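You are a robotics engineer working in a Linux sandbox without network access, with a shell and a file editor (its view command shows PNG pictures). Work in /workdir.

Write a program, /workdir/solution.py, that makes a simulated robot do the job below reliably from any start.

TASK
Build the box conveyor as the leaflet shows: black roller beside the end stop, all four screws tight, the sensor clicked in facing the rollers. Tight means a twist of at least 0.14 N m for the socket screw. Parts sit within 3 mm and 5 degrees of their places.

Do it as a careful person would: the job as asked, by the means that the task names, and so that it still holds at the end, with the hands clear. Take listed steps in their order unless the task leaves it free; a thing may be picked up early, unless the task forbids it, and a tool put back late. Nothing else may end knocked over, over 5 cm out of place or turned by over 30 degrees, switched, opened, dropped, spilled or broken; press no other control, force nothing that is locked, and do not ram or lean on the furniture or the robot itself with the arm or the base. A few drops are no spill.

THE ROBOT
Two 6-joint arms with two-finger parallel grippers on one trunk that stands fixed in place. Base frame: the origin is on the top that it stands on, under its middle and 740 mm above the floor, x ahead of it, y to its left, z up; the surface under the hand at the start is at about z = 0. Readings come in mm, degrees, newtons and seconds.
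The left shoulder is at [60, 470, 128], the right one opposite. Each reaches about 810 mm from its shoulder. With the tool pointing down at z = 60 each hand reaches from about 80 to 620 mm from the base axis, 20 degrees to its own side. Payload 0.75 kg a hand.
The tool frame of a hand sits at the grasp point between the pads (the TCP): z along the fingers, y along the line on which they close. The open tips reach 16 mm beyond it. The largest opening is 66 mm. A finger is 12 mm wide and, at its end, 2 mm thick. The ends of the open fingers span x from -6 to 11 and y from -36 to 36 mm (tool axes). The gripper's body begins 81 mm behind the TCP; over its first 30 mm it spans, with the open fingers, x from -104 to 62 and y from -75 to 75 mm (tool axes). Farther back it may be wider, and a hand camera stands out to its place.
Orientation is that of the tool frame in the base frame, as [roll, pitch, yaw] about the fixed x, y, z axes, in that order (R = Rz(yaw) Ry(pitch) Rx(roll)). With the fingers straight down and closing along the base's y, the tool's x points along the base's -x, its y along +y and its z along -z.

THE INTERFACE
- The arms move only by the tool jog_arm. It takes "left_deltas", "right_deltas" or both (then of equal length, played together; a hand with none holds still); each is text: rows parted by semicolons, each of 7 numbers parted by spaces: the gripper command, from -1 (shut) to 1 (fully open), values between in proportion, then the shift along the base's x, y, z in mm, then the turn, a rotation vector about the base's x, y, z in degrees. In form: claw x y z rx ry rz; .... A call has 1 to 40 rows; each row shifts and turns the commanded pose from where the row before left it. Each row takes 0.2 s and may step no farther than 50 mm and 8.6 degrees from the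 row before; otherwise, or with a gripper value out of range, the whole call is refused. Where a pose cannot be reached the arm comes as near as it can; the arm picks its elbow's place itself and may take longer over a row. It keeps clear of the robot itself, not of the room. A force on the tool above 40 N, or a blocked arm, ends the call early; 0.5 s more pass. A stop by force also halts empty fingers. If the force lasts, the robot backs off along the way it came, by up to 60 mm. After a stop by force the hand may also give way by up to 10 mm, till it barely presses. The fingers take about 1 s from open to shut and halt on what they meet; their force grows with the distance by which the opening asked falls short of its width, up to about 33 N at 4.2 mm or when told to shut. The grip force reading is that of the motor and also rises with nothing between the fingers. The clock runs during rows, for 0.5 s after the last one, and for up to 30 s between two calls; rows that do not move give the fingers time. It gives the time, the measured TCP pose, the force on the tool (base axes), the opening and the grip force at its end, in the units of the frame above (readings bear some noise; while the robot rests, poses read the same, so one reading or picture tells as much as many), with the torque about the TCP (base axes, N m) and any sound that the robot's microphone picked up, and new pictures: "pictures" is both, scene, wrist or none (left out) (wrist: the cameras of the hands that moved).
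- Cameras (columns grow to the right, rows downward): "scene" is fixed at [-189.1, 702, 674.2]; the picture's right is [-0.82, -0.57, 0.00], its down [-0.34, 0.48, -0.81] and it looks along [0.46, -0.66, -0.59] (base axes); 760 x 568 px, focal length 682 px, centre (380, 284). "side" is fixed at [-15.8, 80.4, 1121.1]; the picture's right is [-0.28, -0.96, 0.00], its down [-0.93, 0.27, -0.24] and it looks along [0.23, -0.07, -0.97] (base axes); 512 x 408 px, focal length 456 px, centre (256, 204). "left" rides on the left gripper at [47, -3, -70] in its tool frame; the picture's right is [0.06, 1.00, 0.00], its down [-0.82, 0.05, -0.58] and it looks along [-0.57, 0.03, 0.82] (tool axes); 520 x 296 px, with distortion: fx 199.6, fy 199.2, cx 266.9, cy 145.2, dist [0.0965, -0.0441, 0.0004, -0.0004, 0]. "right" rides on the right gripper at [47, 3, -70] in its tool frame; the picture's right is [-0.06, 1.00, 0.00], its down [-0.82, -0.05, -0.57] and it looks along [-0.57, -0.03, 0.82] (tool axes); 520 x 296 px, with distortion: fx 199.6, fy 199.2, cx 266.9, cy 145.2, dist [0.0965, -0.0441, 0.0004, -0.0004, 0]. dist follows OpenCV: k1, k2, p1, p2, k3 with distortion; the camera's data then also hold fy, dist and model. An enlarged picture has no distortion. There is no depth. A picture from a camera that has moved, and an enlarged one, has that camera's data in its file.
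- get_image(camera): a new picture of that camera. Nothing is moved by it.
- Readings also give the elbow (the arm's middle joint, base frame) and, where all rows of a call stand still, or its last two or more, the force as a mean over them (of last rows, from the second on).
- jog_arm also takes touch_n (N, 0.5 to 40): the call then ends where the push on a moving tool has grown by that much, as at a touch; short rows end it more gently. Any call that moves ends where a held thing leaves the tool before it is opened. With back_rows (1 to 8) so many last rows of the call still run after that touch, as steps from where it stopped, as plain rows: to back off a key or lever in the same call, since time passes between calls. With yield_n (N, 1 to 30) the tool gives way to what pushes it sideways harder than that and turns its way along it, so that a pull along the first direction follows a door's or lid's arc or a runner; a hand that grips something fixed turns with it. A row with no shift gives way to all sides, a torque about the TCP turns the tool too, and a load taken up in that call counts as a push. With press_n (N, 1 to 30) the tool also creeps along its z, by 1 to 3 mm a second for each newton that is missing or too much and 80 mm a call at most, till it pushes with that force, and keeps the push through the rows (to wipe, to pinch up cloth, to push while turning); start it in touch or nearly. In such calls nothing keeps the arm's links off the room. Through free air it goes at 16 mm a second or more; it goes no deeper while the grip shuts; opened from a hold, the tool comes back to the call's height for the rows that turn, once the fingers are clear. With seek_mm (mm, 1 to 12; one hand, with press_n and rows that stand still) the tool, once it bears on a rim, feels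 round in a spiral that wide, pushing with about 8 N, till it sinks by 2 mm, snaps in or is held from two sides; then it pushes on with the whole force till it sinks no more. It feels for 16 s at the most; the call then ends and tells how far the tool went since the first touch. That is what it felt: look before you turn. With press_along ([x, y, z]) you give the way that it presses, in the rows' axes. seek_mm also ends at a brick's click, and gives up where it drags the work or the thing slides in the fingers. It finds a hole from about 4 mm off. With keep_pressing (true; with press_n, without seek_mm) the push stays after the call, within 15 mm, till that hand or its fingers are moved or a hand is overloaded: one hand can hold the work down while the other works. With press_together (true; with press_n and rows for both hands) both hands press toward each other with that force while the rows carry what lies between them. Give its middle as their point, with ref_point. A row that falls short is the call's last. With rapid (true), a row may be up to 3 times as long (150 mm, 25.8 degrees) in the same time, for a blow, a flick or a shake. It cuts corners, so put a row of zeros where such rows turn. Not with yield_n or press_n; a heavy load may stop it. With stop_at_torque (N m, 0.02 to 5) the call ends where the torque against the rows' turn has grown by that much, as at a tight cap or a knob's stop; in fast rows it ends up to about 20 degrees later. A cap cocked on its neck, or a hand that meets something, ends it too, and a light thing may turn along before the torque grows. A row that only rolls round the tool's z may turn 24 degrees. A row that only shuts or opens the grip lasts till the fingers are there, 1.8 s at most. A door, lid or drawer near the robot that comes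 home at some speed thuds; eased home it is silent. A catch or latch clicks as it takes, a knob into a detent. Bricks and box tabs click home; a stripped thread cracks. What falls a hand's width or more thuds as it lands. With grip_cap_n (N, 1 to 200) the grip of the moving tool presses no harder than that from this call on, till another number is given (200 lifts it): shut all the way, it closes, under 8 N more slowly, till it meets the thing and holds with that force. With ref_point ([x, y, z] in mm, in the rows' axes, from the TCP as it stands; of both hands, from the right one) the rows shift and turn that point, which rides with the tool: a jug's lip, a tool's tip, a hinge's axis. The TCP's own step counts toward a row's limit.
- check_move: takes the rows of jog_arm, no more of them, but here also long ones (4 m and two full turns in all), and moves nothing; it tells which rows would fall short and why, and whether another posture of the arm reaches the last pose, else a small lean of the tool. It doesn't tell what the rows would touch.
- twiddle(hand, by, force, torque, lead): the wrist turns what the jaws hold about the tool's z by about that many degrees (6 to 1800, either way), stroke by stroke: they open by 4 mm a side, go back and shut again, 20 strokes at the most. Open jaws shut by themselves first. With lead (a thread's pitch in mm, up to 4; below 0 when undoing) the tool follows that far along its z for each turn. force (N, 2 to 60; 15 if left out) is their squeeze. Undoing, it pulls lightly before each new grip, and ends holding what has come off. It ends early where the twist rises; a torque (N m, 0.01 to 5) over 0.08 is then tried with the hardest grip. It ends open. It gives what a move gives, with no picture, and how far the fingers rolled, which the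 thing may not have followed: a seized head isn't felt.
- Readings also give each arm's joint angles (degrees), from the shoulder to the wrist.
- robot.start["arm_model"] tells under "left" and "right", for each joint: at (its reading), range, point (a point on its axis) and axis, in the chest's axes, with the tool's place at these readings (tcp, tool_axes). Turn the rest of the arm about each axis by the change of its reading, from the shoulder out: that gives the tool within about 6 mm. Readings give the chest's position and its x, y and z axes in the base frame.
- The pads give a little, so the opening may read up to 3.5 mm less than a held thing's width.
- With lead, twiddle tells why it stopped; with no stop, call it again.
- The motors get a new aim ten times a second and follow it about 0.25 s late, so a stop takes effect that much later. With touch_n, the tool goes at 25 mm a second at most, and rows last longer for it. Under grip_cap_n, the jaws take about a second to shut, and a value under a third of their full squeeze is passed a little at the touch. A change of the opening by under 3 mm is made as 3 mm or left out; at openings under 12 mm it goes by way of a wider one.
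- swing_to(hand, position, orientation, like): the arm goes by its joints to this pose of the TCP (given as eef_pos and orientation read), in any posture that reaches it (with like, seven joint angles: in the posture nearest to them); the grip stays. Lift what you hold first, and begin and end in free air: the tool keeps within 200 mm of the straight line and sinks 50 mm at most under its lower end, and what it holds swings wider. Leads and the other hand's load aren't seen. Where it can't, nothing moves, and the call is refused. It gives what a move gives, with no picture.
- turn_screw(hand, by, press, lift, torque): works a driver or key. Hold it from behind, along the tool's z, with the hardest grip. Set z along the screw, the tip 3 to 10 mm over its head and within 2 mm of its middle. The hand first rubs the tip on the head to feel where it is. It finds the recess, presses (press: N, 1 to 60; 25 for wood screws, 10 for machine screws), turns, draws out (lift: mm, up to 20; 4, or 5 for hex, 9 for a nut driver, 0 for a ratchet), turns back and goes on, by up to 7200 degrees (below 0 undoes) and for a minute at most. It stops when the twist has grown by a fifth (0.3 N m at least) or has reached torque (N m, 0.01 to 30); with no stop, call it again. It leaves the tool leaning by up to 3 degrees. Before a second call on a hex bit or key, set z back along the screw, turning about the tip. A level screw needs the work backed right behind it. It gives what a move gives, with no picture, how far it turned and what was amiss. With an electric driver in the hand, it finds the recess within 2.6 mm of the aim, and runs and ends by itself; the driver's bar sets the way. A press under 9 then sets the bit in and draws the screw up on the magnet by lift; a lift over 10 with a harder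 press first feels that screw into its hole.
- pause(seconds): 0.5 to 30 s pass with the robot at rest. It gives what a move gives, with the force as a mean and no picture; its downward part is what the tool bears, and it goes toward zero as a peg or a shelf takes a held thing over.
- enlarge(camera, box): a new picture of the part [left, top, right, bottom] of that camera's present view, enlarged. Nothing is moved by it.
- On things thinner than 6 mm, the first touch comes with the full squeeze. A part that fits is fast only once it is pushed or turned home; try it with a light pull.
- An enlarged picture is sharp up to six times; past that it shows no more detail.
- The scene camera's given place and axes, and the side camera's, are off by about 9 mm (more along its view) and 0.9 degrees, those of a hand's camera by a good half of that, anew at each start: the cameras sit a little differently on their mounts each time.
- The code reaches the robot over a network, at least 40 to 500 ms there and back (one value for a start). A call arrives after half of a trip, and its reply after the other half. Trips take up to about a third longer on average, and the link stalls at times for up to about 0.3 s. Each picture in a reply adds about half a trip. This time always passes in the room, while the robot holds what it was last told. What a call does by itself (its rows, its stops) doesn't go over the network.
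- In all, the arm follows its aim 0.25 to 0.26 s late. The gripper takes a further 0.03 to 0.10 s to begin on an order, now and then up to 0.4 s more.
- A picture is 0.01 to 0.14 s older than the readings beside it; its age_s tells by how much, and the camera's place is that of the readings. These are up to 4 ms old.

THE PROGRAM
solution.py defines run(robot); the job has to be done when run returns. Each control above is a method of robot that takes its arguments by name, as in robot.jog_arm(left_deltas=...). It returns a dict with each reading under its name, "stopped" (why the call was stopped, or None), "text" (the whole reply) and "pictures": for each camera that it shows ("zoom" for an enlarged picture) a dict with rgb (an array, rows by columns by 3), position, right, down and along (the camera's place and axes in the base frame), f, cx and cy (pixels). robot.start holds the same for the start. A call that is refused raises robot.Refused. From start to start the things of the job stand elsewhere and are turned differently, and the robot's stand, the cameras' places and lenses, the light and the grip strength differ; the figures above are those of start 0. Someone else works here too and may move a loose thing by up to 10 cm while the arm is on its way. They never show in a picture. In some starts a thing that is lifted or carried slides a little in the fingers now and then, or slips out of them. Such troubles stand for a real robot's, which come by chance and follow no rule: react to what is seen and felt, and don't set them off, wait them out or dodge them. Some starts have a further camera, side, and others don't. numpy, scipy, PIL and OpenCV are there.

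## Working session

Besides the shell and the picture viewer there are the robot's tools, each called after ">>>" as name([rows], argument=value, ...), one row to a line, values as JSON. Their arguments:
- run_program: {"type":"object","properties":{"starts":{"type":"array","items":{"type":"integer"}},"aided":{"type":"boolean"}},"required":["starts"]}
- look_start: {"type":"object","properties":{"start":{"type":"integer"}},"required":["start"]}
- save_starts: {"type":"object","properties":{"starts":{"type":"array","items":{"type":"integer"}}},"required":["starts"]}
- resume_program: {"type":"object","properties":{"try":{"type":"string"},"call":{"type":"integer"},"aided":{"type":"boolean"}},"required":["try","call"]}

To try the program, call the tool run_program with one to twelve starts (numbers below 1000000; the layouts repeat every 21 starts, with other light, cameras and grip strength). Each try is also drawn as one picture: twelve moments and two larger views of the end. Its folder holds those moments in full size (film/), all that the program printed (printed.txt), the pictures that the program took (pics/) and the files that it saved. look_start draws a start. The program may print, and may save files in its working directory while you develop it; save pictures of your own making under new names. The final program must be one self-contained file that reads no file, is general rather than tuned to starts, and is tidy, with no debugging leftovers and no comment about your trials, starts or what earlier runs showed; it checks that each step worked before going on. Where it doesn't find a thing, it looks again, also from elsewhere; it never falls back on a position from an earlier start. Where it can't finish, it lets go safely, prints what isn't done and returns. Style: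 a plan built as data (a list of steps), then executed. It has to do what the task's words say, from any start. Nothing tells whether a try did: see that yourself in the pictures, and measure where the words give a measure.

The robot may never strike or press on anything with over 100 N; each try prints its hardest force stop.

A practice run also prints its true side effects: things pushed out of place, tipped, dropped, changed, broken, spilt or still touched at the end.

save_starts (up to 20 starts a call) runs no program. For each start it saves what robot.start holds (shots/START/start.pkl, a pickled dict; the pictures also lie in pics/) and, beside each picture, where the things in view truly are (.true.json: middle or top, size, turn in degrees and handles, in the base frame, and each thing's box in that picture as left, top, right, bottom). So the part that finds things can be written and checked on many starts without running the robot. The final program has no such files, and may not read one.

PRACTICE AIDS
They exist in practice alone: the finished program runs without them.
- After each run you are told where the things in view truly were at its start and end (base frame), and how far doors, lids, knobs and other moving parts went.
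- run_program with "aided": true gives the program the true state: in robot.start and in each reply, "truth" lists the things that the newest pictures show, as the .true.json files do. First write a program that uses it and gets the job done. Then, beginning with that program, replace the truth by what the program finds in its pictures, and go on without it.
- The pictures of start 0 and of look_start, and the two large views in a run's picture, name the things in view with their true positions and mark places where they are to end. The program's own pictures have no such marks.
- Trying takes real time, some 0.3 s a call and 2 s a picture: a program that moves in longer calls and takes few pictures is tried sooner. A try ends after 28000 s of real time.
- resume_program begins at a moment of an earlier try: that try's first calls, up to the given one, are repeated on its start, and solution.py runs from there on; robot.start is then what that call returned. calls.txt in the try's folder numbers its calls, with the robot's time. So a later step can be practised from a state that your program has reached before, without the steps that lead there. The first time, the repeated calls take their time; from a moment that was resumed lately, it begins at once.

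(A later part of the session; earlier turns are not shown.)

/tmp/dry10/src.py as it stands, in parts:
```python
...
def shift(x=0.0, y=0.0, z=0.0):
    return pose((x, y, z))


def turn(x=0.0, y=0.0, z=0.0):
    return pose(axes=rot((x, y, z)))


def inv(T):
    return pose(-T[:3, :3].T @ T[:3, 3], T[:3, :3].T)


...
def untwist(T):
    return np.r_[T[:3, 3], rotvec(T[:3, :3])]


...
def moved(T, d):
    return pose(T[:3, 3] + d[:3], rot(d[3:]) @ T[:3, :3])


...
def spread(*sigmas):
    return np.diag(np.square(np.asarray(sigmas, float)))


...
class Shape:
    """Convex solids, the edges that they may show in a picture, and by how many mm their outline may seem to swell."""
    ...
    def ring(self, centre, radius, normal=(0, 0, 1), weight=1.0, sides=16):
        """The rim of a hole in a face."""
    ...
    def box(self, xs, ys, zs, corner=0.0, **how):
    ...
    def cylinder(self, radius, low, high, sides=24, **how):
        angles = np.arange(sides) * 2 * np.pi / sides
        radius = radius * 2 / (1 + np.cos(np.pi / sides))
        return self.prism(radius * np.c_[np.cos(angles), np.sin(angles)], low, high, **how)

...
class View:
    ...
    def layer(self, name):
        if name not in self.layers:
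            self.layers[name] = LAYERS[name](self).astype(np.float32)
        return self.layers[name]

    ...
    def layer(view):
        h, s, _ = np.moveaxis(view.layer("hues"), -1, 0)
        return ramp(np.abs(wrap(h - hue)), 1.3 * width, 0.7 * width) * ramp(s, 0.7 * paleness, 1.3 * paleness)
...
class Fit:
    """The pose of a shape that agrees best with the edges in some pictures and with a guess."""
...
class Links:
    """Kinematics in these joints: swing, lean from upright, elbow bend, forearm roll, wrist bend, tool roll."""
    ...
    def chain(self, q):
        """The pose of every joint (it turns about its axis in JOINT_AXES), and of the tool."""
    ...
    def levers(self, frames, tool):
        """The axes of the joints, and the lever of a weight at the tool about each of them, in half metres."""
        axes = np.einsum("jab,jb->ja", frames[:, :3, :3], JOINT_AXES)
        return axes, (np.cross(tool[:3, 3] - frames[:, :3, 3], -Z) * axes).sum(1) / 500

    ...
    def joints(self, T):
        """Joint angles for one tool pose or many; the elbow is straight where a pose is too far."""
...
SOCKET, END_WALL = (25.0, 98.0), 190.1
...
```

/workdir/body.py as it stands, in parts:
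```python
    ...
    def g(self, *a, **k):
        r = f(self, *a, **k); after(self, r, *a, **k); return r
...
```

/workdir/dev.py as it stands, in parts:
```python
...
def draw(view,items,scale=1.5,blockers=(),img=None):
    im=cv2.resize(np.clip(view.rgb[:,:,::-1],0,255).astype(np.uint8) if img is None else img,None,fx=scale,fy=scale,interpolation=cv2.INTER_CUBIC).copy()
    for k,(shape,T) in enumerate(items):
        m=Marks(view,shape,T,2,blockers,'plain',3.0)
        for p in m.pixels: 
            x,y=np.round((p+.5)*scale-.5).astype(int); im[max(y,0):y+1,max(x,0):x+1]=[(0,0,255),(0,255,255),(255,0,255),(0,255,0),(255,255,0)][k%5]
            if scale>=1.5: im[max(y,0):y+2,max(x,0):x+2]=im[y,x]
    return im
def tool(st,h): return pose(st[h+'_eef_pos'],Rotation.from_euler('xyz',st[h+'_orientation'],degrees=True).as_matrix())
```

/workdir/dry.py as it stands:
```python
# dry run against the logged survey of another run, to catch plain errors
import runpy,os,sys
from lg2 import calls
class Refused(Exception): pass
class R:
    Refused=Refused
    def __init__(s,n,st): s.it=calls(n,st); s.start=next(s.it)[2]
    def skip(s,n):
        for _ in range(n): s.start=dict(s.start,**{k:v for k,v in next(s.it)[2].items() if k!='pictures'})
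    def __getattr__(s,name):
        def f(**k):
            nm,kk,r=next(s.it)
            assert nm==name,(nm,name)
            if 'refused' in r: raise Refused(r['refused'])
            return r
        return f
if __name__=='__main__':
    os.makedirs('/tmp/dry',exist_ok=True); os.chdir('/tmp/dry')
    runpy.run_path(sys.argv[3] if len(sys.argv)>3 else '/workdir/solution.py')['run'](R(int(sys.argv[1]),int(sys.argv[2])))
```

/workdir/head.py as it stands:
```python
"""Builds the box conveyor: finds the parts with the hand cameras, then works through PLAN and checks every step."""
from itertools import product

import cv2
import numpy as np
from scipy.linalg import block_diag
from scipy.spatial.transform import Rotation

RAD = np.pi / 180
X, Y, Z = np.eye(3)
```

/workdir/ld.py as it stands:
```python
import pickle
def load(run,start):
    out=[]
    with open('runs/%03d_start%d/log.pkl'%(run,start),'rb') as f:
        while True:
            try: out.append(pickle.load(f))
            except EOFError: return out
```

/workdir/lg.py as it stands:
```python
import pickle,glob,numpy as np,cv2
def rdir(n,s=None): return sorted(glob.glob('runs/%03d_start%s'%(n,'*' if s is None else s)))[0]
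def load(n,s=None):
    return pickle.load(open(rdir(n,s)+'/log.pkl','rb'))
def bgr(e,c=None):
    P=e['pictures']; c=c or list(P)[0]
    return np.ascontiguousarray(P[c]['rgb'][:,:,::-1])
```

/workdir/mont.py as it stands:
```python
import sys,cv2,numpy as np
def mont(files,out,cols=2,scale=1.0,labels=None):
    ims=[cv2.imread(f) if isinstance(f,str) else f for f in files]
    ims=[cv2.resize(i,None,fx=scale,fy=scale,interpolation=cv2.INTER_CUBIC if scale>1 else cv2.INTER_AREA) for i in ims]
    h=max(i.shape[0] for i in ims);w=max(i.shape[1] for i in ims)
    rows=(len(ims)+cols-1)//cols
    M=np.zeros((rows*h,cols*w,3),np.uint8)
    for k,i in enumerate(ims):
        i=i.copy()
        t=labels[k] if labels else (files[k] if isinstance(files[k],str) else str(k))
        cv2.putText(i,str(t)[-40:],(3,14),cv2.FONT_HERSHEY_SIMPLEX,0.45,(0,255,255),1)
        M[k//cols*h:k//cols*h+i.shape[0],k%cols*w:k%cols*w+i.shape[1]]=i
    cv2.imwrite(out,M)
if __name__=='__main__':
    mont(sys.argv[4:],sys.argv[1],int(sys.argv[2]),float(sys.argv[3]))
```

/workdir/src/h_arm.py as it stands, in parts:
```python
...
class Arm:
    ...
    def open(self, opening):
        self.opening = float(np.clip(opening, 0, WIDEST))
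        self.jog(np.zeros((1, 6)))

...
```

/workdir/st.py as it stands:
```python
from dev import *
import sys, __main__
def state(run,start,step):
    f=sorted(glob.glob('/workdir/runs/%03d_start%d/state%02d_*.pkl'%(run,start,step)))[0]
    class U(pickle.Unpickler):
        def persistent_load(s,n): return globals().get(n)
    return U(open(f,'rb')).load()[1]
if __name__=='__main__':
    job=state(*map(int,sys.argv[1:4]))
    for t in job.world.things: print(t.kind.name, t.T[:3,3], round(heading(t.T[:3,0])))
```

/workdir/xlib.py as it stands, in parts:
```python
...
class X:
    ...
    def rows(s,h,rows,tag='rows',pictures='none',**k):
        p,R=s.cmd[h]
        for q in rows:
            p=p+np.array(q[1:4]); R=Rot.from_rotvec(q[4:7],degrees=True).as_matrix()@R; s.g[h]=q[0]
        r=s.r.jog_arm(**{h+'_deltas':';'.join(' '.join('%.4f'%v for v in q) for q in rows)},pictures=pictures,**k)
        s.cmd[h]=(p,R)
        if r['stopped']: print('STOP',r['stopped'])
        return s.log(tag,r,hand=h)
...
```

View /workdir/o.png

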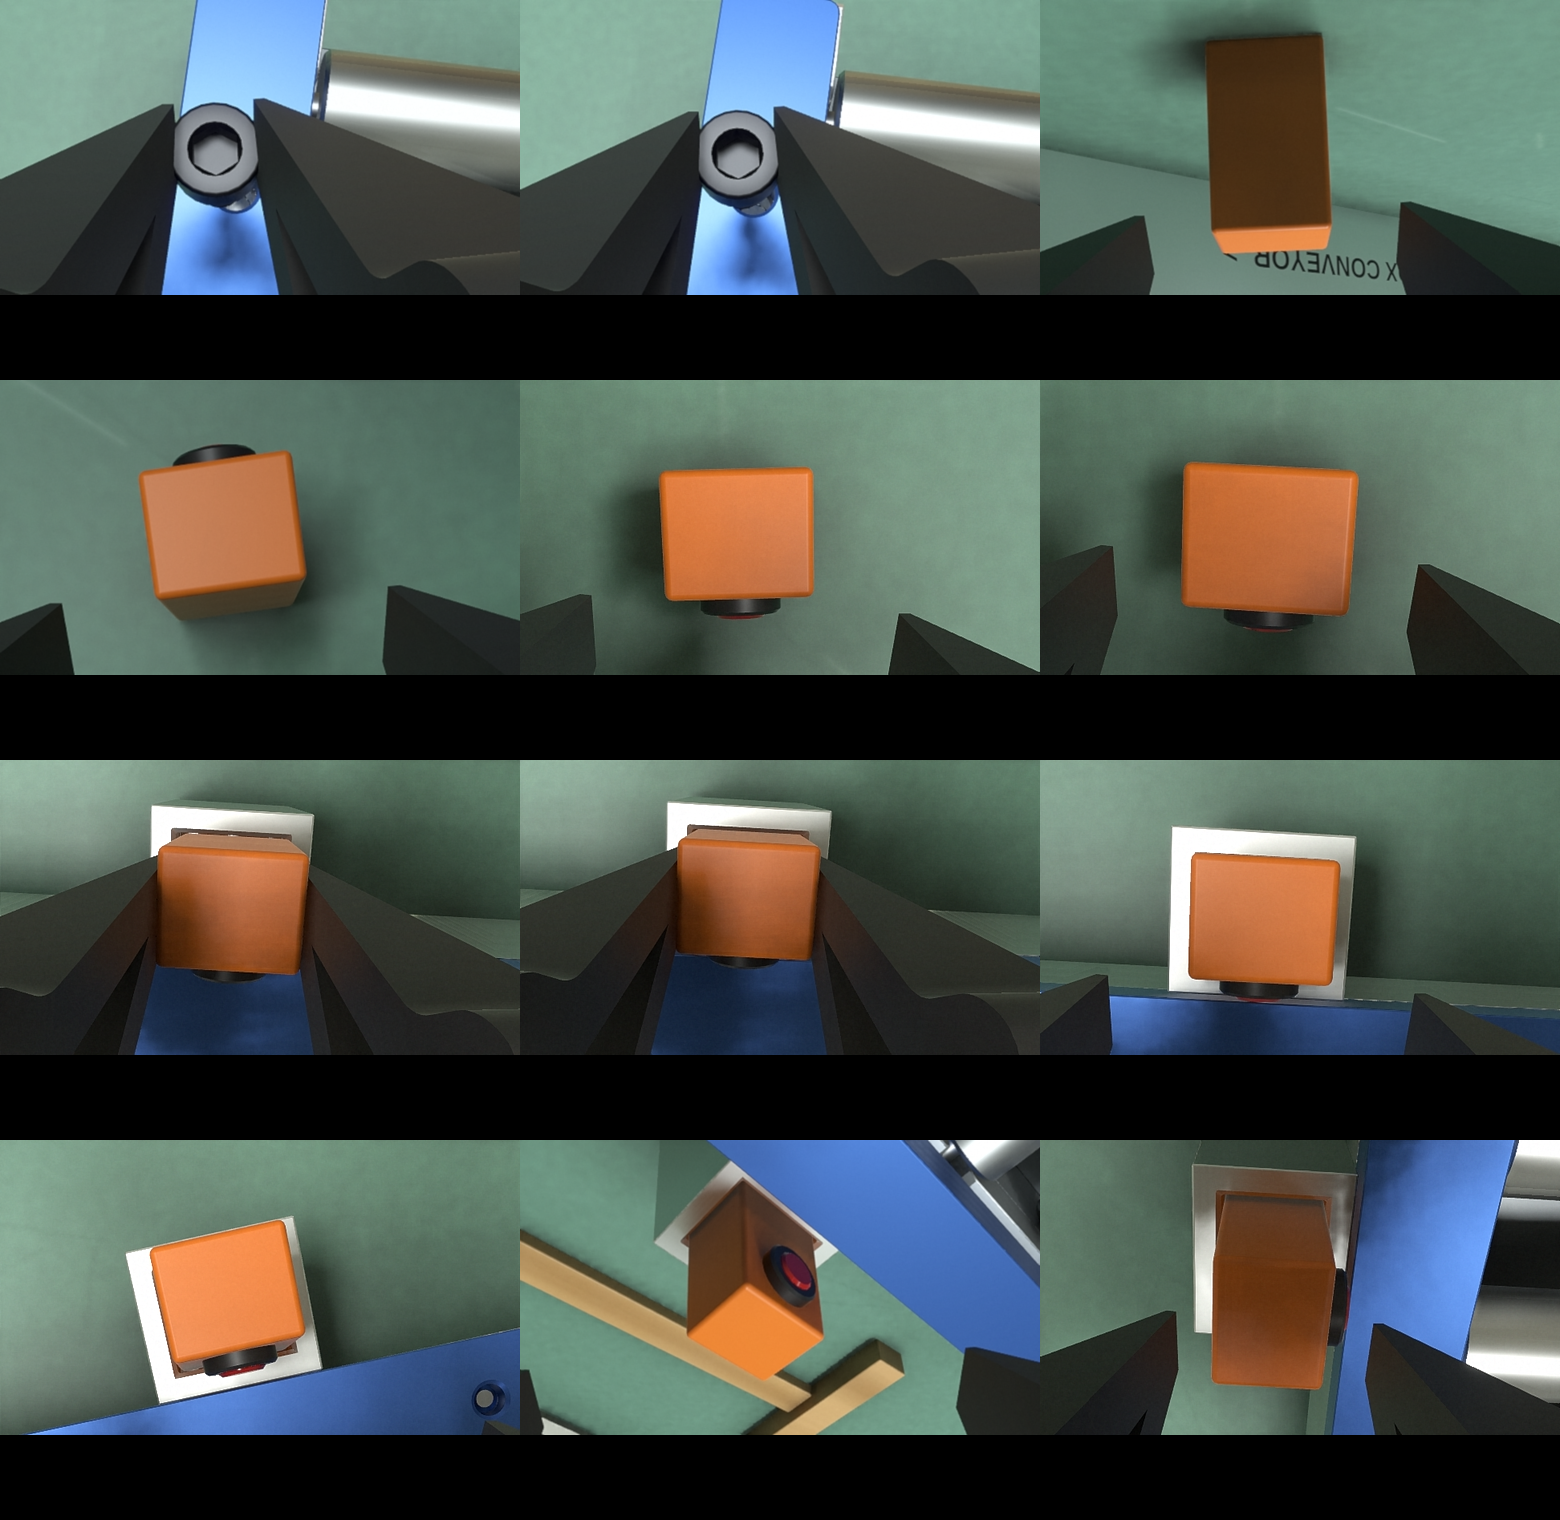

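```bash
cd /workdir; cat > kk.py <<'E'
from dev import *
from ld import load
import sys, re
for run, start in ((17, 10), (17, 5), (17, 12)):
    L = load(run, start); S = L[0][2]
    print(set(k for _, _, r in L for k in r if not k.startswith(('left', 'right'))), set(m for _, _, r in L for m in re.findall(r'.*(?:sound|click|thud).*', r.get('text', ''))))
    for side in ('left', 'right'):
        links = Links(S['arm_model'][side], np.array(S['chest position'])); aim = tool(S, side); rows = []
        for n, k, r in L[1:]:
            if 'refused' in r: continue
            if n not in ('jog_arm', 'enlarge') or r.get('stopped'): break
            if side + '_deltas' not in k: continue
            for row in k[side + '_deltas'].split(';'): aim = moved(aim, np.array(row.split(), float)[1:])
            T = tool(r, side); q = links.joints(T); frames, _ = links.chain(q); axes, lev = links.levers(frames, T)
            tau = -(np.cross(axes, (T[:3, 3] - frames[:, :3, 3]) / 1000) @ r[side + '_ft_force'] + axes @ r[side + '_wrist_torque'])
            rows.append(np.c_[links.joints(aim) - q, lev, tau])
        A = np.array(rows); out = []
        for j in range(6):
            M = np.c_[A[:, j, 2], A[:, j, 1], np.ones(len(A))]; c = np.linalg.lstsq(M, A[:, j, 0], rcond=None)[0]
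            out.append('%.2f(%.2f %.2f s%.2f)' % (1 / c[0], c[1], c[2], np.std(A[:, j, 0] - M @ c)))
        print(start, side, len(A), *out)
E
python3 kk.py
```

```text
{'3.01 times; it has an f, cx and cy of its own', '4.22 times; it has an f, cx and cy of its own', '4.21 times; it has an f, cx and cy of its own', '3.22 times; it has an f, cx and cy of its own', 'chest axes', '1.85 times; it has an f, cx and cy of its own', '3.37 times; it has an f, cx and cy of its own', '2.29 times; it has an f, cx and cy of its own', '4.11 times; it has an f, cx and cy of its own', '3.48 times; it has an f, cx and cy of its own', '3.95 times; it has an f, cx and cy of its own', '3.42 times; it has an f, cx and cy of its own', '2.22 times; it has an f, cx and cy of its own', '2.84 times; it has an f, cx and cy of its own', '2.92 times; it has an f, cx and cy of its own', '4.30 times; it has an f, cx and cy of its own', '3.15 times; it has an f, cx and cy of its own', '2.32 times; it has an f, cx and cy of its own', '2.45 times; it has an f, cx and cy of its own', '1.65 times; it has an f, cx and cy of its own', '3.73 times; it has an f, cx and cy of its own', '3.25 times; it has an f, cx and cy of its own', 't', '1.87 times; it has an f, cx and cy of its own', '3.27 times; it has an f, cx and cy of its own', '2.57 times; it has an f, cx and cy of its own', '3.76 times; it has an f, cx and cy of its own', '2.85 times; it has an f, cx and cy of its own', '3.74 times; it has an f, cx and cy of its own', '3.26 times; it has an f, cx and cy of its own', 'fingers rolled', '3.89 times; it has an f, cx and cy of its own', '2.19 times; it has an f, cx and cy of its own', '3.99 times; it has an f, cx and cy of its own', 'strokes', 'arm_model', '1.77 times; it has an f, cx and cy of its own',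 '2.14 times; it has an f, cx and cy of its own', '2.25 times; it has an f, cx and cy of its own', '2.93 times; it has an f, cx and cy of its own', '4.20 times; it has an f, cx and cy of its own', '1.61 times; it has an f, cx and cy of its own', '4.15 times; it has an f, cx and cy of its own', '4.18 times; it has an f, cx and cy of its own', 'truth', '1.89 times; it has an f, cx and cy of its own', '1.75 times; it has an f, cx and cy of its own', '3.84 times; it has an f, cx and cy of its own', 'text', '1.80 times; it has an f, cx and cy of its own', '3.23 times; it has an f, cx and cy of its own', '4.16 times; it has an f, cx and cy of its own', '2.44 times; it has an f, cx and cy of its own', '4.03 times; it has an f, cx and cy of its own', '4.19 times; it has an f, cx and cy of its own', '4.17 times; it has an f, cx and cy of its own', 'stopped', '4.31 times; it has an f, cx and cy of its own', '2.12 times; it has an f, cx and cy of its own', '3.92 times; it has an f, cx and cy of its own', '4.13 times; it has an f, cx and cy of its own', '0.96 times; it has an f, cx and cy of its own', '1.97 times; it has an f, cx and cy of its own', '2.63 times; it has an f, cx and cy of its own', 'chest position', '1.62 times; it has an f, cx and cy of its own', '4.14 times; it has an f, cx and cy of its own', '2.60 times; it has an f, cx and cy of its own', '1.60 times; it has an f, cx and cy of its own', '2.86 times; it has an f, cx and cy of its own', 'pictures', '1.78 times; it has an f, cx and cy of its own', '3.85 times; it has an f, cx and cy of its own', '1.74 times; it has an f, cx and cy of its own', '3.17 times; it has an f, cx and cy of its own', '3.77 times; it has an f, cx and cy of its own', '2.36 times; it has an f, cx and cy of its own', '2.88 times; it has an f, cx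 and cy of its own', '1.48 times; it has an f, cx and cy of its own', '3.97 times; it has an f, cx and cy of its own', '1.79 times; it has an f, cx and cy of its own'} set()
10 left 175 20.54(0.00 0.24 s0.35) 3.26(-2.11 1.46 s1.04) 12.11(-0.05 0.02 s0.88) -2.25(0.64 -0.35 s0.95) 350.86(-0.50 -0.73 s1.06) 29.10(0.00 0.39 s0.89)
10 right 40 9.39(0.00 0.51 s0.49) 3.95(-2.71 1.65 s1.14) 9.51(5.27 -1.42 s0.72) 22.29(-3.22 -0.50 s0.79) -12.02(-15.30 -2.74 s1.12) 0.31(0.00 0.70 s0.62)
{'3.38 times; it has an f, cx and cy of its own', '1.96 times; it has an f, cx and cy of its own', 'chest axes', '4.12 times; it has an f, cx and cy of its own', '3.58 times; it has an f, cx and cy of its own', '1.45 times; it has an f, cx and cy of its own', '3.48 times; it has an f, cx and cy of its own', '2.70 times; it has an f, cx and cy of its own', '3.95 times; it has an f, cx and cy of its own', '1.70 times; it has an f, cx and cy of its own', '2.22 times; it has an f, cx and cy of its own', '2.84 times; it has an f, cx and cy of its own', '1.41 times; it has an f, cx and cy of its own', '3.03 times; it has an f, cx and cy of its own', '2.45 times; it has an f, cx and cy of its own', '1.65 times; it has an f, cx and cy of its own', '3.50 times; it has an f, cx and cy of its own', 't', '2.39 times; it has an f, cx and cy of its own', '1.64 times; it has an f, cx and cy of its own', '1.50 times; it has an f, cx and cy of its own', '3.74 times; it has an f, cx and cy of its own', '2.19 times; it has an f, cx and cy of its own', '3.86 times; it has an f, cx and cy of its own', '1.24 times; it has an f, cx and cy of its own', '2.95 times; it has an f, cx and cy of its own', '3.30 times; it has an f, cx and cy of its own', '2.67 times; it has an f, cx and cy of its own', '1.49 times; it has an f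, cx and cy of its own', 'arm_model', '1.58 times; it has an f, cx and cy of its own', '1.72 times; it has an f, cx and cy of its own', '3.47 times; it has an f, cx and cy of its own', '2.14 times; it has an f, cx and cy of its own', '3.24 times; it has an f, cx and cy of its own', '2.93 times; it has an f, cx and cy of its own', '2.99 times; it has an f, cx and cy of its own', '1.57 times; it has an f, cx and cy of its own', '4.18 times; it has an f, cx and cy of its own', 'truth', '3.90 times; it has an f, cx and cy of its own', 'stops so far', '2.79 times; it has an f, cx and cy of its own', 'text', '1.80 times; it has an f, cx and cy of its own', '2.51 times; it has an f, cx and cy of its own', '4.16 times; it has an f, cx and cy of its own', '1.59 times; it has an f, cx and cy of its own', '1.51 times; it has an f, cx and cy of its own', '4.06 times; it has an f, cx and cy of its own', 'stopped', '4.31 times; it has an f, cx and cy of its own', '1.40 times; it has an f, cx and cy of its own', '0.96 times; it has an f, cx and cy of its own', '2.76 times; it has an f, cx and cy of its own', 'chest position', '2.31 times; it has an f, cx and cy of its own', '1.62 times; it has an f, cx and cy of its own', '3.62 times; it has an f, cx and cy of its own', '3.54 times; it has an f, cx and cy of its own', '1.88 times; it has an f, cx and cy of its own', '3.05 times; it has an f, cx and cy of its own', '1.60 times; it has an f, cx and cy of its own', '2.86 times; it has an f, cx and cy of its own', 'pictures', 'stopped in row 4 (right hand)', '2.58 times; it has an f, cx and cy of its own', '4.04 times; it has an f, cx and cy of its own', '1.71 times; it has an f, cx and cy of its own', '3.29 times; it has an f, cx and cy of its own', '3.96 times; it has an f, cx and cy of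 its own', '2.46 times; it has an f, cx and cy of its own', '1.74 times; it has an f, cx and cy of its own', '3.17 times; it has an f, cx and cy of its own', '3.77 times; it has an f, cx and cy of its own', '3.98 times; it has an f, cx and cy of its own', '4.02 times; it has an f, cx and cy of its own', '1.66 times; it has an f, cx and cy of its own', '2.15 times; it has an f, cx and cy of its own', '2.77 times; it has an f, cx and cy of its own', '1.79 times; it has an f, cx and cy of its own'} set()
5 left 132 7.40(0.00 -0.07 s0.36) 3.26(-2.55 1.65 s1.19) 6.52(0.69 -0.00 s1.30) -2.53(-10.94 -0.09 s0.73) -5.58(-0.91 -1.32 s1.65) 0.18(0.00 -0.35 s0.84)
5 right 114 10.82(0.00 0.09 s0.56) 4.03(-0.67 -0.07 s1.03) 8.96(-4.09 3.27 s0.76) -1.96(-11.77 -0.50 s1.34) -29.62(6.86 -1.74 s1.13) -0.45(0.00 -0.15 s1.48)
{'3.38 times; it has an f, cx and cy of its own', '3.63 times; it has an f, cx and cy of its own', '3.61 times; it has an f, cx and cy of its own', 'chest axes', '2.21 times; it has an f, cx and cy of its own', 'stopped in row 3 (right hand)', '3.75 times; it has an f, cx and cy of its own', '4.11 times; it has an f, cx and cy of its own', '1.45 times; it has an f, cx and cy of its own', '3.48 times; it has an f, cx and cy of its own', '2.70 times; it has an f, cx and cy of its own', '1.70 times; it has an f, cx and cy of its own', '3.65 times; it has an f, cx and cy of its own', '3.88 times; it has an f, cx and cy of its own', '1.94 times; it has an f, cx and cy of its own', '2.02 times; it has an f, cx and cy of its own', '3.46 times; it has an f, cx and cy of its own', '3.50 times; it has an f, cx and cy of its own', 't', '3.27 times; it has an f, cx and cy of its own', '2.39 times; it has an f, cx and cy of its own', '1.64 times; it has an f, cx and cy of its own',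 '3.66 times; it has an f, cx and cy of its own', '1.47 times; it has an f, cx and cy of its own', '2.37 times; it has an f, cx and cy of its own', '2.85 times; it has an f, cx and cy of its own', '3.07 times; it has an f, cx and cy of its own', 'fingers rolled', '2.87 times; it has an f, cx and cy of its own', '1.92 times; it has an f, cx and cy of its own', '3.89 times; it has an f, cx and cy of its own', '2.67 times; it has an f, cx and cy of its own', 'strokes', '1.49 times; it has an f, cx and cy of its own', 'arm_model', '1.77 times; it has an f, cx and cy of its own', '2.14 times; it has an f, cx and cy of its own', '3.78 times; it has an f, cx and cy of its own', '2.59 times; it has an f, cx and cy of its own', '3.71 times; it has an f, cx and cy of its own', '2.05 times; it has an f, cx and cy of its own', '1.61 times; it has an f, cx and cy of its own', '2.99 times; it has an f, cx and cy of its own', '4.15 times; it has an f, cx and cy of its own', '1.57 times; it has an f, cx and cy of its own', '4.18 times; it has an f, cx and cy of its own', '1.25 times; it has an f, cx and cy of its own', 'truth', 'stops so far', '2.65 times; it has an f, cx and cy of its own', '3.84 times; it has an f, cx and cy of its own', 'text', '1.42 times; it has an f, cx and cy of its own', '3.23 times; it has an f, cx and cy of its own', '3.82 times; it has an f, cx and cy of its own', '4.03 times; it has an f, cx and cy of its own', '4.17 times; it has an f, cx and cy of its own', '4.06 times; it has an f, cx and cy of its own', '1.46 times; it has an f, cx and cy of its own', 'stopped', '4.31 times; it has an f, cx and cy of its own', '1.40 times; it has an f, cx and cy of its own', 'stopped in row 6 (left hand)', '0.96 times; it has an f, cx and cy of its own', '3.57 times; it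 has an f, cx and cy of its own', '2.96 times; it has an f, cx and cy of its own', '2.91 times; it has an f, cx and cy of its own', 'chest position', '3.16 times; it has an f, cx and cy of its own', '1.62 times; it has an f, cx and cy of its own', '3.54 times; it has an f, cx and cy of its own', '1.84 times; it has an f, cx and cy of its own', '2.60 times; it has an f, cx and cy of its own', '1.60 times; it has an f, cx and cy of its own', 'pictures', 'stopped in row 4 (right hand)', '3.12 times; it has an f, cx and cy of its own', '1.38 times; it has an f, cx and cy of its own', '3.85 times; it has an f, cx and cy of its own', '4.04 times; it has an f, cx and cy of its own', '2.69 times; it has an f, cx and cy of its own', '1.63 times; it has an f, cx and cy of its own', '3.98 times; it has an f, cx and cy of its own', '2.03 times; it has an f, cx and cy of its own', '2.52 times; it has an f, cx and cy of its own', '1.55 times; it has an f, cx and cy of its own', '2.88 times; it has an f, cx and cy of its own', '1.48 times; it has an f, cx and cy of its own', '4.02 times; it has an f, cx and cy of its own', '2.53 times; it has an f, cx and cy of its own'} set()
12 left 131 10.56(0.00 -0.10 s0.33) 3.75(-1.57 1.29 s1.02) 6.20(0.63 -0.47 s0.92) -2.94(-8.67 0.16 s0.59) -4.72(-1.83 -0.59 s1.19) -0.47(0.00 -0.24 s0.70)
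12 right 13 8.20(0.00 0.17 s0.67) -0.85(-4.66 2.15 s0.70) 6.53(-1.17 1.43 s0.40) -1.37(-3.15 -0.35 s0.86) -7.01(-1.20 -0.97 s0.53) 0.21(0.00 0.27 s0.63)
```

```bash
cd /workdir; cat > kk.py <<'E'
from dev import *
from ld import load
for run, start in ((17, 10), (17, 5), (17, 12), (22, 10)):
    L = load(run, start); S = L[0][2]; S0 = load(17, 10)[0][2]
    for side in ('left', 'right'):
        links = Links(S0['arm_model'][side] if run == 22 else S['arm_model'][side], np.array(S['chest position'])); aim = tool(S, side); rows = []; last = None
        for n, k, r in L[1:]:
            if 'refused' in r: continue
            if n not in ('jog_arm', 'enlarge') or r.get('stopped') or 'press_n' in k: aim = tool(r, side); last = None; continue
            if side + '_deltas' not in k: continue
            for row in k[side + '_deltas'].split(';'): aim = moved(aim, np.array(row.split(), float)[1:])
            T = tool(r, side); q = links.joints(T); frames, _ = links.chain(q); axes, lev = links.levers(frames, T)
            now = np.c_[links.joints(aim) - q, -np.cross(axes, (T[:3, 3] - frames[:, :3, 3]) / 1000) @ r[side + '_ft_force'], -axes @ r[side + '_wrist_torque'], q]
            if last is not None and np.abs(now - last)[:, 3].max() < 8: rows.append(now - last)
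            last = now
        A = np.array(rows); out = []
        for j in range(6):
            c = np.linalg.lstsq(A[:, j, :1], A[:, j, 1] + A[:, j, 2], rcond=None)[0]
            out.append('%.2f(s%.2f/%.2f)' % (c[0], np.std(A[:, j, 1] + A[:, j, 2] - A[:, j, 0] * c), np.std(A[:, j, 1] + A[:, j, 2])))
        print(start, side, len(A), *out)
E
python3 kk.py
```

```text
10 left 140 0.55(s0.62/0.62) 1.36(s2.88/3.53) 5.30(s2.93/4.02) 0.07(s0.27/0.27) -0.97(s2.60/2.64) 0.03(s0.05/0.05)
10 right 83 -0.12(s0.41/0.41) 1.23(s1.54/1.95) 7.21(s2.20/3.10) -1.31(s0.47/0.55) 0.58(s1.83/1.83) 0.03(s0.04/0.05)
5 left 102 0.61(s0.60/0.61) 1.52(s2.54/3.11) 6.69(s2.76/3.96) 0.21(s0.25/0.26) -1.02(s2.36/2.39) 0.03(s0.06/0.06)
5 right 83 1.09(s0.86/0.89) 1.92(s2.60/3.54) 7.42(s2.79/4.29) 0.23(s0.40/0.41) -0.66(s2.31/2.32) 0.02(s0.07/0.07)
12 left 152 0.46(s0.63/0.63) 1.57(s2.80/3.61) 7.83(s2.20/4.42) 0.12(s0.22/0.22) -1.98(s2.68/2.79) -0.01(s0.06/0.06)
12 right 35 0.74(s0.56/0.58) 1.48(s2.98/3.41) 8.34(s2.64/5.18) 0.13(s0.32/0.33) -2.38(s2.52/2.65) 0.19(s0.06/0.13)
10 left 115 1.29(s0.66/0.68) 1.54(s2.57/3.33) 3.88(s3.30/4.01) 0.36(s0.26/0.27) -0.56(s2.42/2.43) 0.06(s0.06/0.06)
10 right 62 0.61(s0.77/0.78) 1.71(s1.36/2.39) 5.48(s1.96/2.87) -0.23(s0.36/0.38) -1.12(s1.42/1.48) -0.01(s0.05/0.05)
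```

```bash
cd /workdir; python3 - <<'E'
s=open('kk.py').read()
s=s[:s.index("        A = np.array(rows)")]+"""        A = np.array(rows); out = []
        for j in range(6):
            y = A[:, j, 1 if j < 3 else 2]; M = A[:, :, 0]
            c = np.linalg.lstsq(M, y, rcond=None)[0]
            print(start, side, j, c, 's %.2f/%.2f' % (np.std(y - M @ c), np.std(y)))
"""
s=s.replace("((17, 10), (17, 5), (17, 12), (22, 10))","((17, 10),)")
open('kk.py','w').write(s)
E
python3 kk.py
```

```text
10 left 0 [ 1.08  0.03 -0.66 -0.13 -0.5  -0.18] s 0.61/0.66
10 left 1 [-0.38  1.62  4.1   1.88  0.63  0.85] s 2.49/3.80
10 left 2 [-0.53 -0.23  6.91  1.89  1.88  1.14] s 3.01/4.28
10 left 3 [-0.14 -0.01  0.04  0.08  0.03  0.01] s 0.11/0.11
10 left 4 [-0.14 -0.08 -0.25  0.03  0.21  0.05] s 0.31/0.40
10 left 5 [ 0.01 -0.01  0.01  0.07 -0.    0.06] s 0.05/0.05
10 right 0 [ 0.26  0.18 -0.48  0.08  0.71 -0.27] s 0.37/0.49
10 right 1 [-0.78  1.23  5.6  -0.17  3.08 -0.32] s 1.23/2.18
10 right 2 [ 1.3  -0.38  9.87 -1.39  3.67 -0.53] s 2.21/3.36
10 right 3 [-0.03 -0.03  0.08  0.27  0.25 -0.02] s 0.08/0.14
10 right 4 [-0.26 -0.07 -0.57  0.15  0.21  0.03] s 0.23/0.35
10 right 5 [ 0.01 -0.    0.01  0.03 -0.01  0.04] s 0.04/0.05
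```

```bash
cd /workdir; cat rp.py; cat > t5.py <<'E'
from st import *
from ld import load
job=state(22,10,21); L=load(22,10); w=job.world
def view(i):
    n,k,r=L[i]; p=dict(r['pictures']['zoom']); p['rgb']=cv2.imdecode(p['rgb'],1)
    arm=[a for a in job.arms if a.side==k['camera']][0]
    v=arm.eye.view(p,r[arm.side+'_finger_gap'] if arm.side+'_finger_gap' in r else 66); return v
def shape(zl,out,rad,c=1.5):
    return Shape().box((-12,12),(-10,10),(-20,20),c).cylinder(rad,10,10+out,16,T=shift(z=zl)@turn(x=90),creases=False).ring((0,-10-out,zl),rad,-Y)
ims=[]
for i in (263,274,304,334,339,365):
    v=view(i); T0=w.frame.T@shift(*SOCKET,67) if i>310 else shift(149,-50,20)@turn(z=128)
    if i<310: T0=T0@shift(y=2)
    best=[]
    for zl,out,rad in product((6,8,10,12),(3,4),(6,6.5,7)):
        f=Fit(shape(zl,out,rad),[v],T0,spread(3,3,3,2,2,5),widths=(20,12,6,3,1.5,1)); best.append((round(f.score),zl,out,rad,round(f.share,2),f.T))
    best.sort(key=lambda b:-b[0]); print(i,[b[:5] for b in best[:4]], untwist(inv(T0)@best[0][5]))
    im=draw(v,[(shape(*best[0][1:4]),best[0][5])],1.0); ims.append(cv2.resize(im,(640,400)))
cv2.imwrite('o.png',np.vstack([np.hstack(ims[k:k+2]) for k in (0,2,4)]))
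E
python3 t5.py
```

```text
# replay a run with its own source (from the last saved state before the first wanted call); dump the refine calls at the wanted call numbers
import sys,os,re,glob,pickle,numpy as np
from dry import R
from lg2 import rdir
class Done(BaseException): pass
n,st=int(sys.argv[1]),int(sys.argv[2]); want=[tuple(map(int,(a.split('-')*2)[:2])) for a in sys.argv[3:]]
os.makedirs('/tmp/dry%d'%st,exist_ok=True); os.chdir('/tmp/dry%d'%st)
G={'__name__':'sol','__file__':rdir(n,st)+'/src.py'}; exec(compile(open(G['__file__']).read(),'src.py','exec'),G)
states=[(int(re.findall(r'_(\d+)\.pkl',f)[0]),f) for f in glob.glob(rdir(n,st)+'/state*.pkl') if 'end' not in f]
states=sorted(s for s in states if s[0]<min(a for a,b in want)); robot=R(n,st); base=0
if states: base,G['RESUME']=states[-1]; robot.skip(base)
f0=G['refine']; out=[]; only=os.environ.get('KIND')
def refine(kind,views,guess,cover,blockers,start=None,**k):
    f=f0(kind,views,guess,cover,blockers,start,**k); c=G['REC'][0].n+base
    if c>max(b for a,b in want): raise Done
    if any(a<=c<=b for a,b in want) and (not only or kind.name.startswith(only)) and len(views)<=int(os.environ.get('NV',9)) and (not os.environ.get('ZOOM') or views[-1].f>300):
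        out.append(dict(call=c,kind=kind.name,length=kind.length,fuzz=kind.shape.fuzz,rows=list(kind.shape.rows),solids=list(kind.shape.solids),guess=guess,cover=cover,blockers=blockers,start=start,T=f.T,share=f.share,count=f.count,fill=f.fill,truth=G['REC'][0].truth,
            views=[dict(rgb=v.rgb.astype(np.float16),f=v.f,centre=v.centre,T=v.T,blind=v.blind,tool=v.tool) for v in views]))
    return f
G['refine']=refine; G['save_state']=lambda *a:None
try: G['run'](robot)
except Done: pass
pickle.dump(out,open(os.environ.get('OUT','/workdir/fits.pkl'),'wb')); print([(i,o['call'],o['kind'][:3],round(float(o['share']),2)) for i,o in enumerate(out)][:60])
263 [(-1, 6, 3, 6, np.float64(0.54)), (-1, 6, 3, 6.5, np.float64(0.54)), (-1, 6, 3, 7, np.float64(0.54)), (-1, 6, 4, 6, np.float64(0.54))] [-0.22  6.8   3.07  4.36  0.81 -0.3 ]
274 [(65, 6, 4, 7, np.float64(0.87)), (65, 10, 3, 6.5, np.float64(0.87)), (65, 10, 3, 7, np.float64(0.87)), (64, 8, 4, 6, np.float64(0.87))] [-0.01 -0.6  -1.66  0.07  0.38  0.94]
304 [(71, 10, 3, 7, np.float64(0.88)), (69, 6, 4, 7, np.float64(0.87)), (67, 8, 3, 7, np.float64(0.86)), (63, 10, 3, 6, np.float64(0.85))] [0.38 0.09 0.57 0.7  1.02 1.  ]
334 [(61, 12, 3, 7, np.float64(0.83)), (60, 10, 3, 7, np.float64(0.82)), (59, 12, 4, 7, np.float64(0.8)), (58, 12, 3, 6.5, np.float64(0.82))] [ 0.07  0.39 -0.19  0.61 -0.79  0.06]
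339 [(47, 10, 3, 7, np.float64(0.73)), (39, 12, 4, 6, np.float64(0.71)), (31, 12, 3, 7, np.float64(0.67)), (29, 12, 4, 6.5, np.float64(0.66))] [-3.88  3.39 -3.89  1.81  3.23  1.45]
365 [(38, 10, 3, 7, np.float64(0.74)), (37, 8, 4, 6.5, np.float64(0.74)), (36, 12, 3, 6, np.float64(0.73)), (32, 8, 4, 7, np.float64(0.71))] [-1.56 -0.56 -2.03 -0.05  2.92 -0.59]
```

View /workdir/o.png

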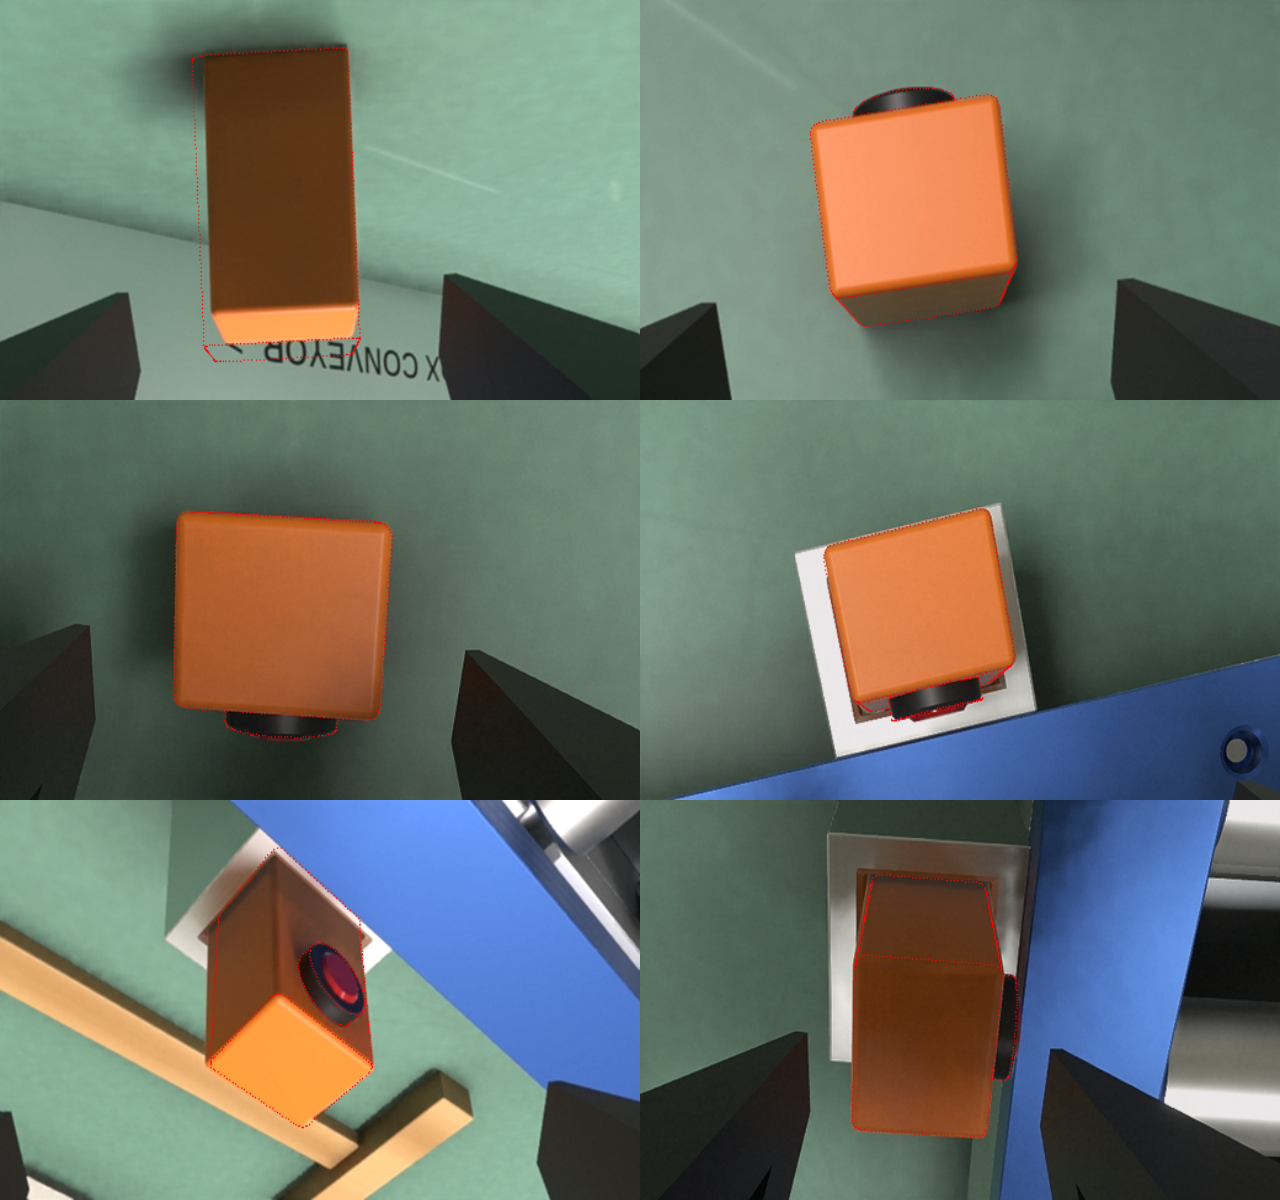

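```bash
cd /workdir; cat > t6.py <<'E'
from st import *
from ld import load
job=state(22,10,21); L=load(22,10)
def view(i):
    n,k,r=L[i]; p=dict(r['pictures']['zoom']); p['rgb']=cv2.imdecode(p['rgb'],1)
    arm=[a for a in job.arms if a.side==k['camera']][0]
    return arm.eye.view(p,66)
for i,pts in ((263,[(.44,.4),(.44,.8)]),(274,[(.42,.5),(.45,.76)]),(304,[(.45,.5)]),(339,[(.45,.65),(.38,.4),(.46,.35),(.15,.45),(.7,.75)]),(365,[(.44,.25),(.44,.6)])):
    v=view(i); print(i,[v.layer('hues')[int(y*v.size[1]),int(x*v.size[0])] for x,y in pts])
v=view(21); g=cv2.resize(v.rgb[:,:,::-1].clip(0,255).astype(np.uint8),None,fx=2,fy=2); cv2.imwrite('o.png',g[100:500,250:650])
E
python3 t6.py
```

```text
263 [array([27.83,  0.71, 97.45], dtype=float32), array([ 22.43,   0.69, 305.22], dtype=float32)]
274 [array([ 19.77,   0.58, 253.06], dtype=float32), array([33.67,  0.41, 88.82], dtype=float32)]
304 [array([ 21.48,   0.69, 187.46], dtype=float32)]
339 [array([ 24.3 ,   0.77, 310.46], dtype=float32), array([ 23.08,   0.65, 116.58], dtype=float32), array([14.08,  0.53, 98.74], dtype=float32), array([47.58,  0.33, 91.68], dtype=float32), array([ 34.83,   0.44, 166.18], dtype=float32)]
365 [array([22.38,  0.58, 94.41], dtype=float32), array([ 22.96,   0.77, 103.15], dtype=float32)]
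```

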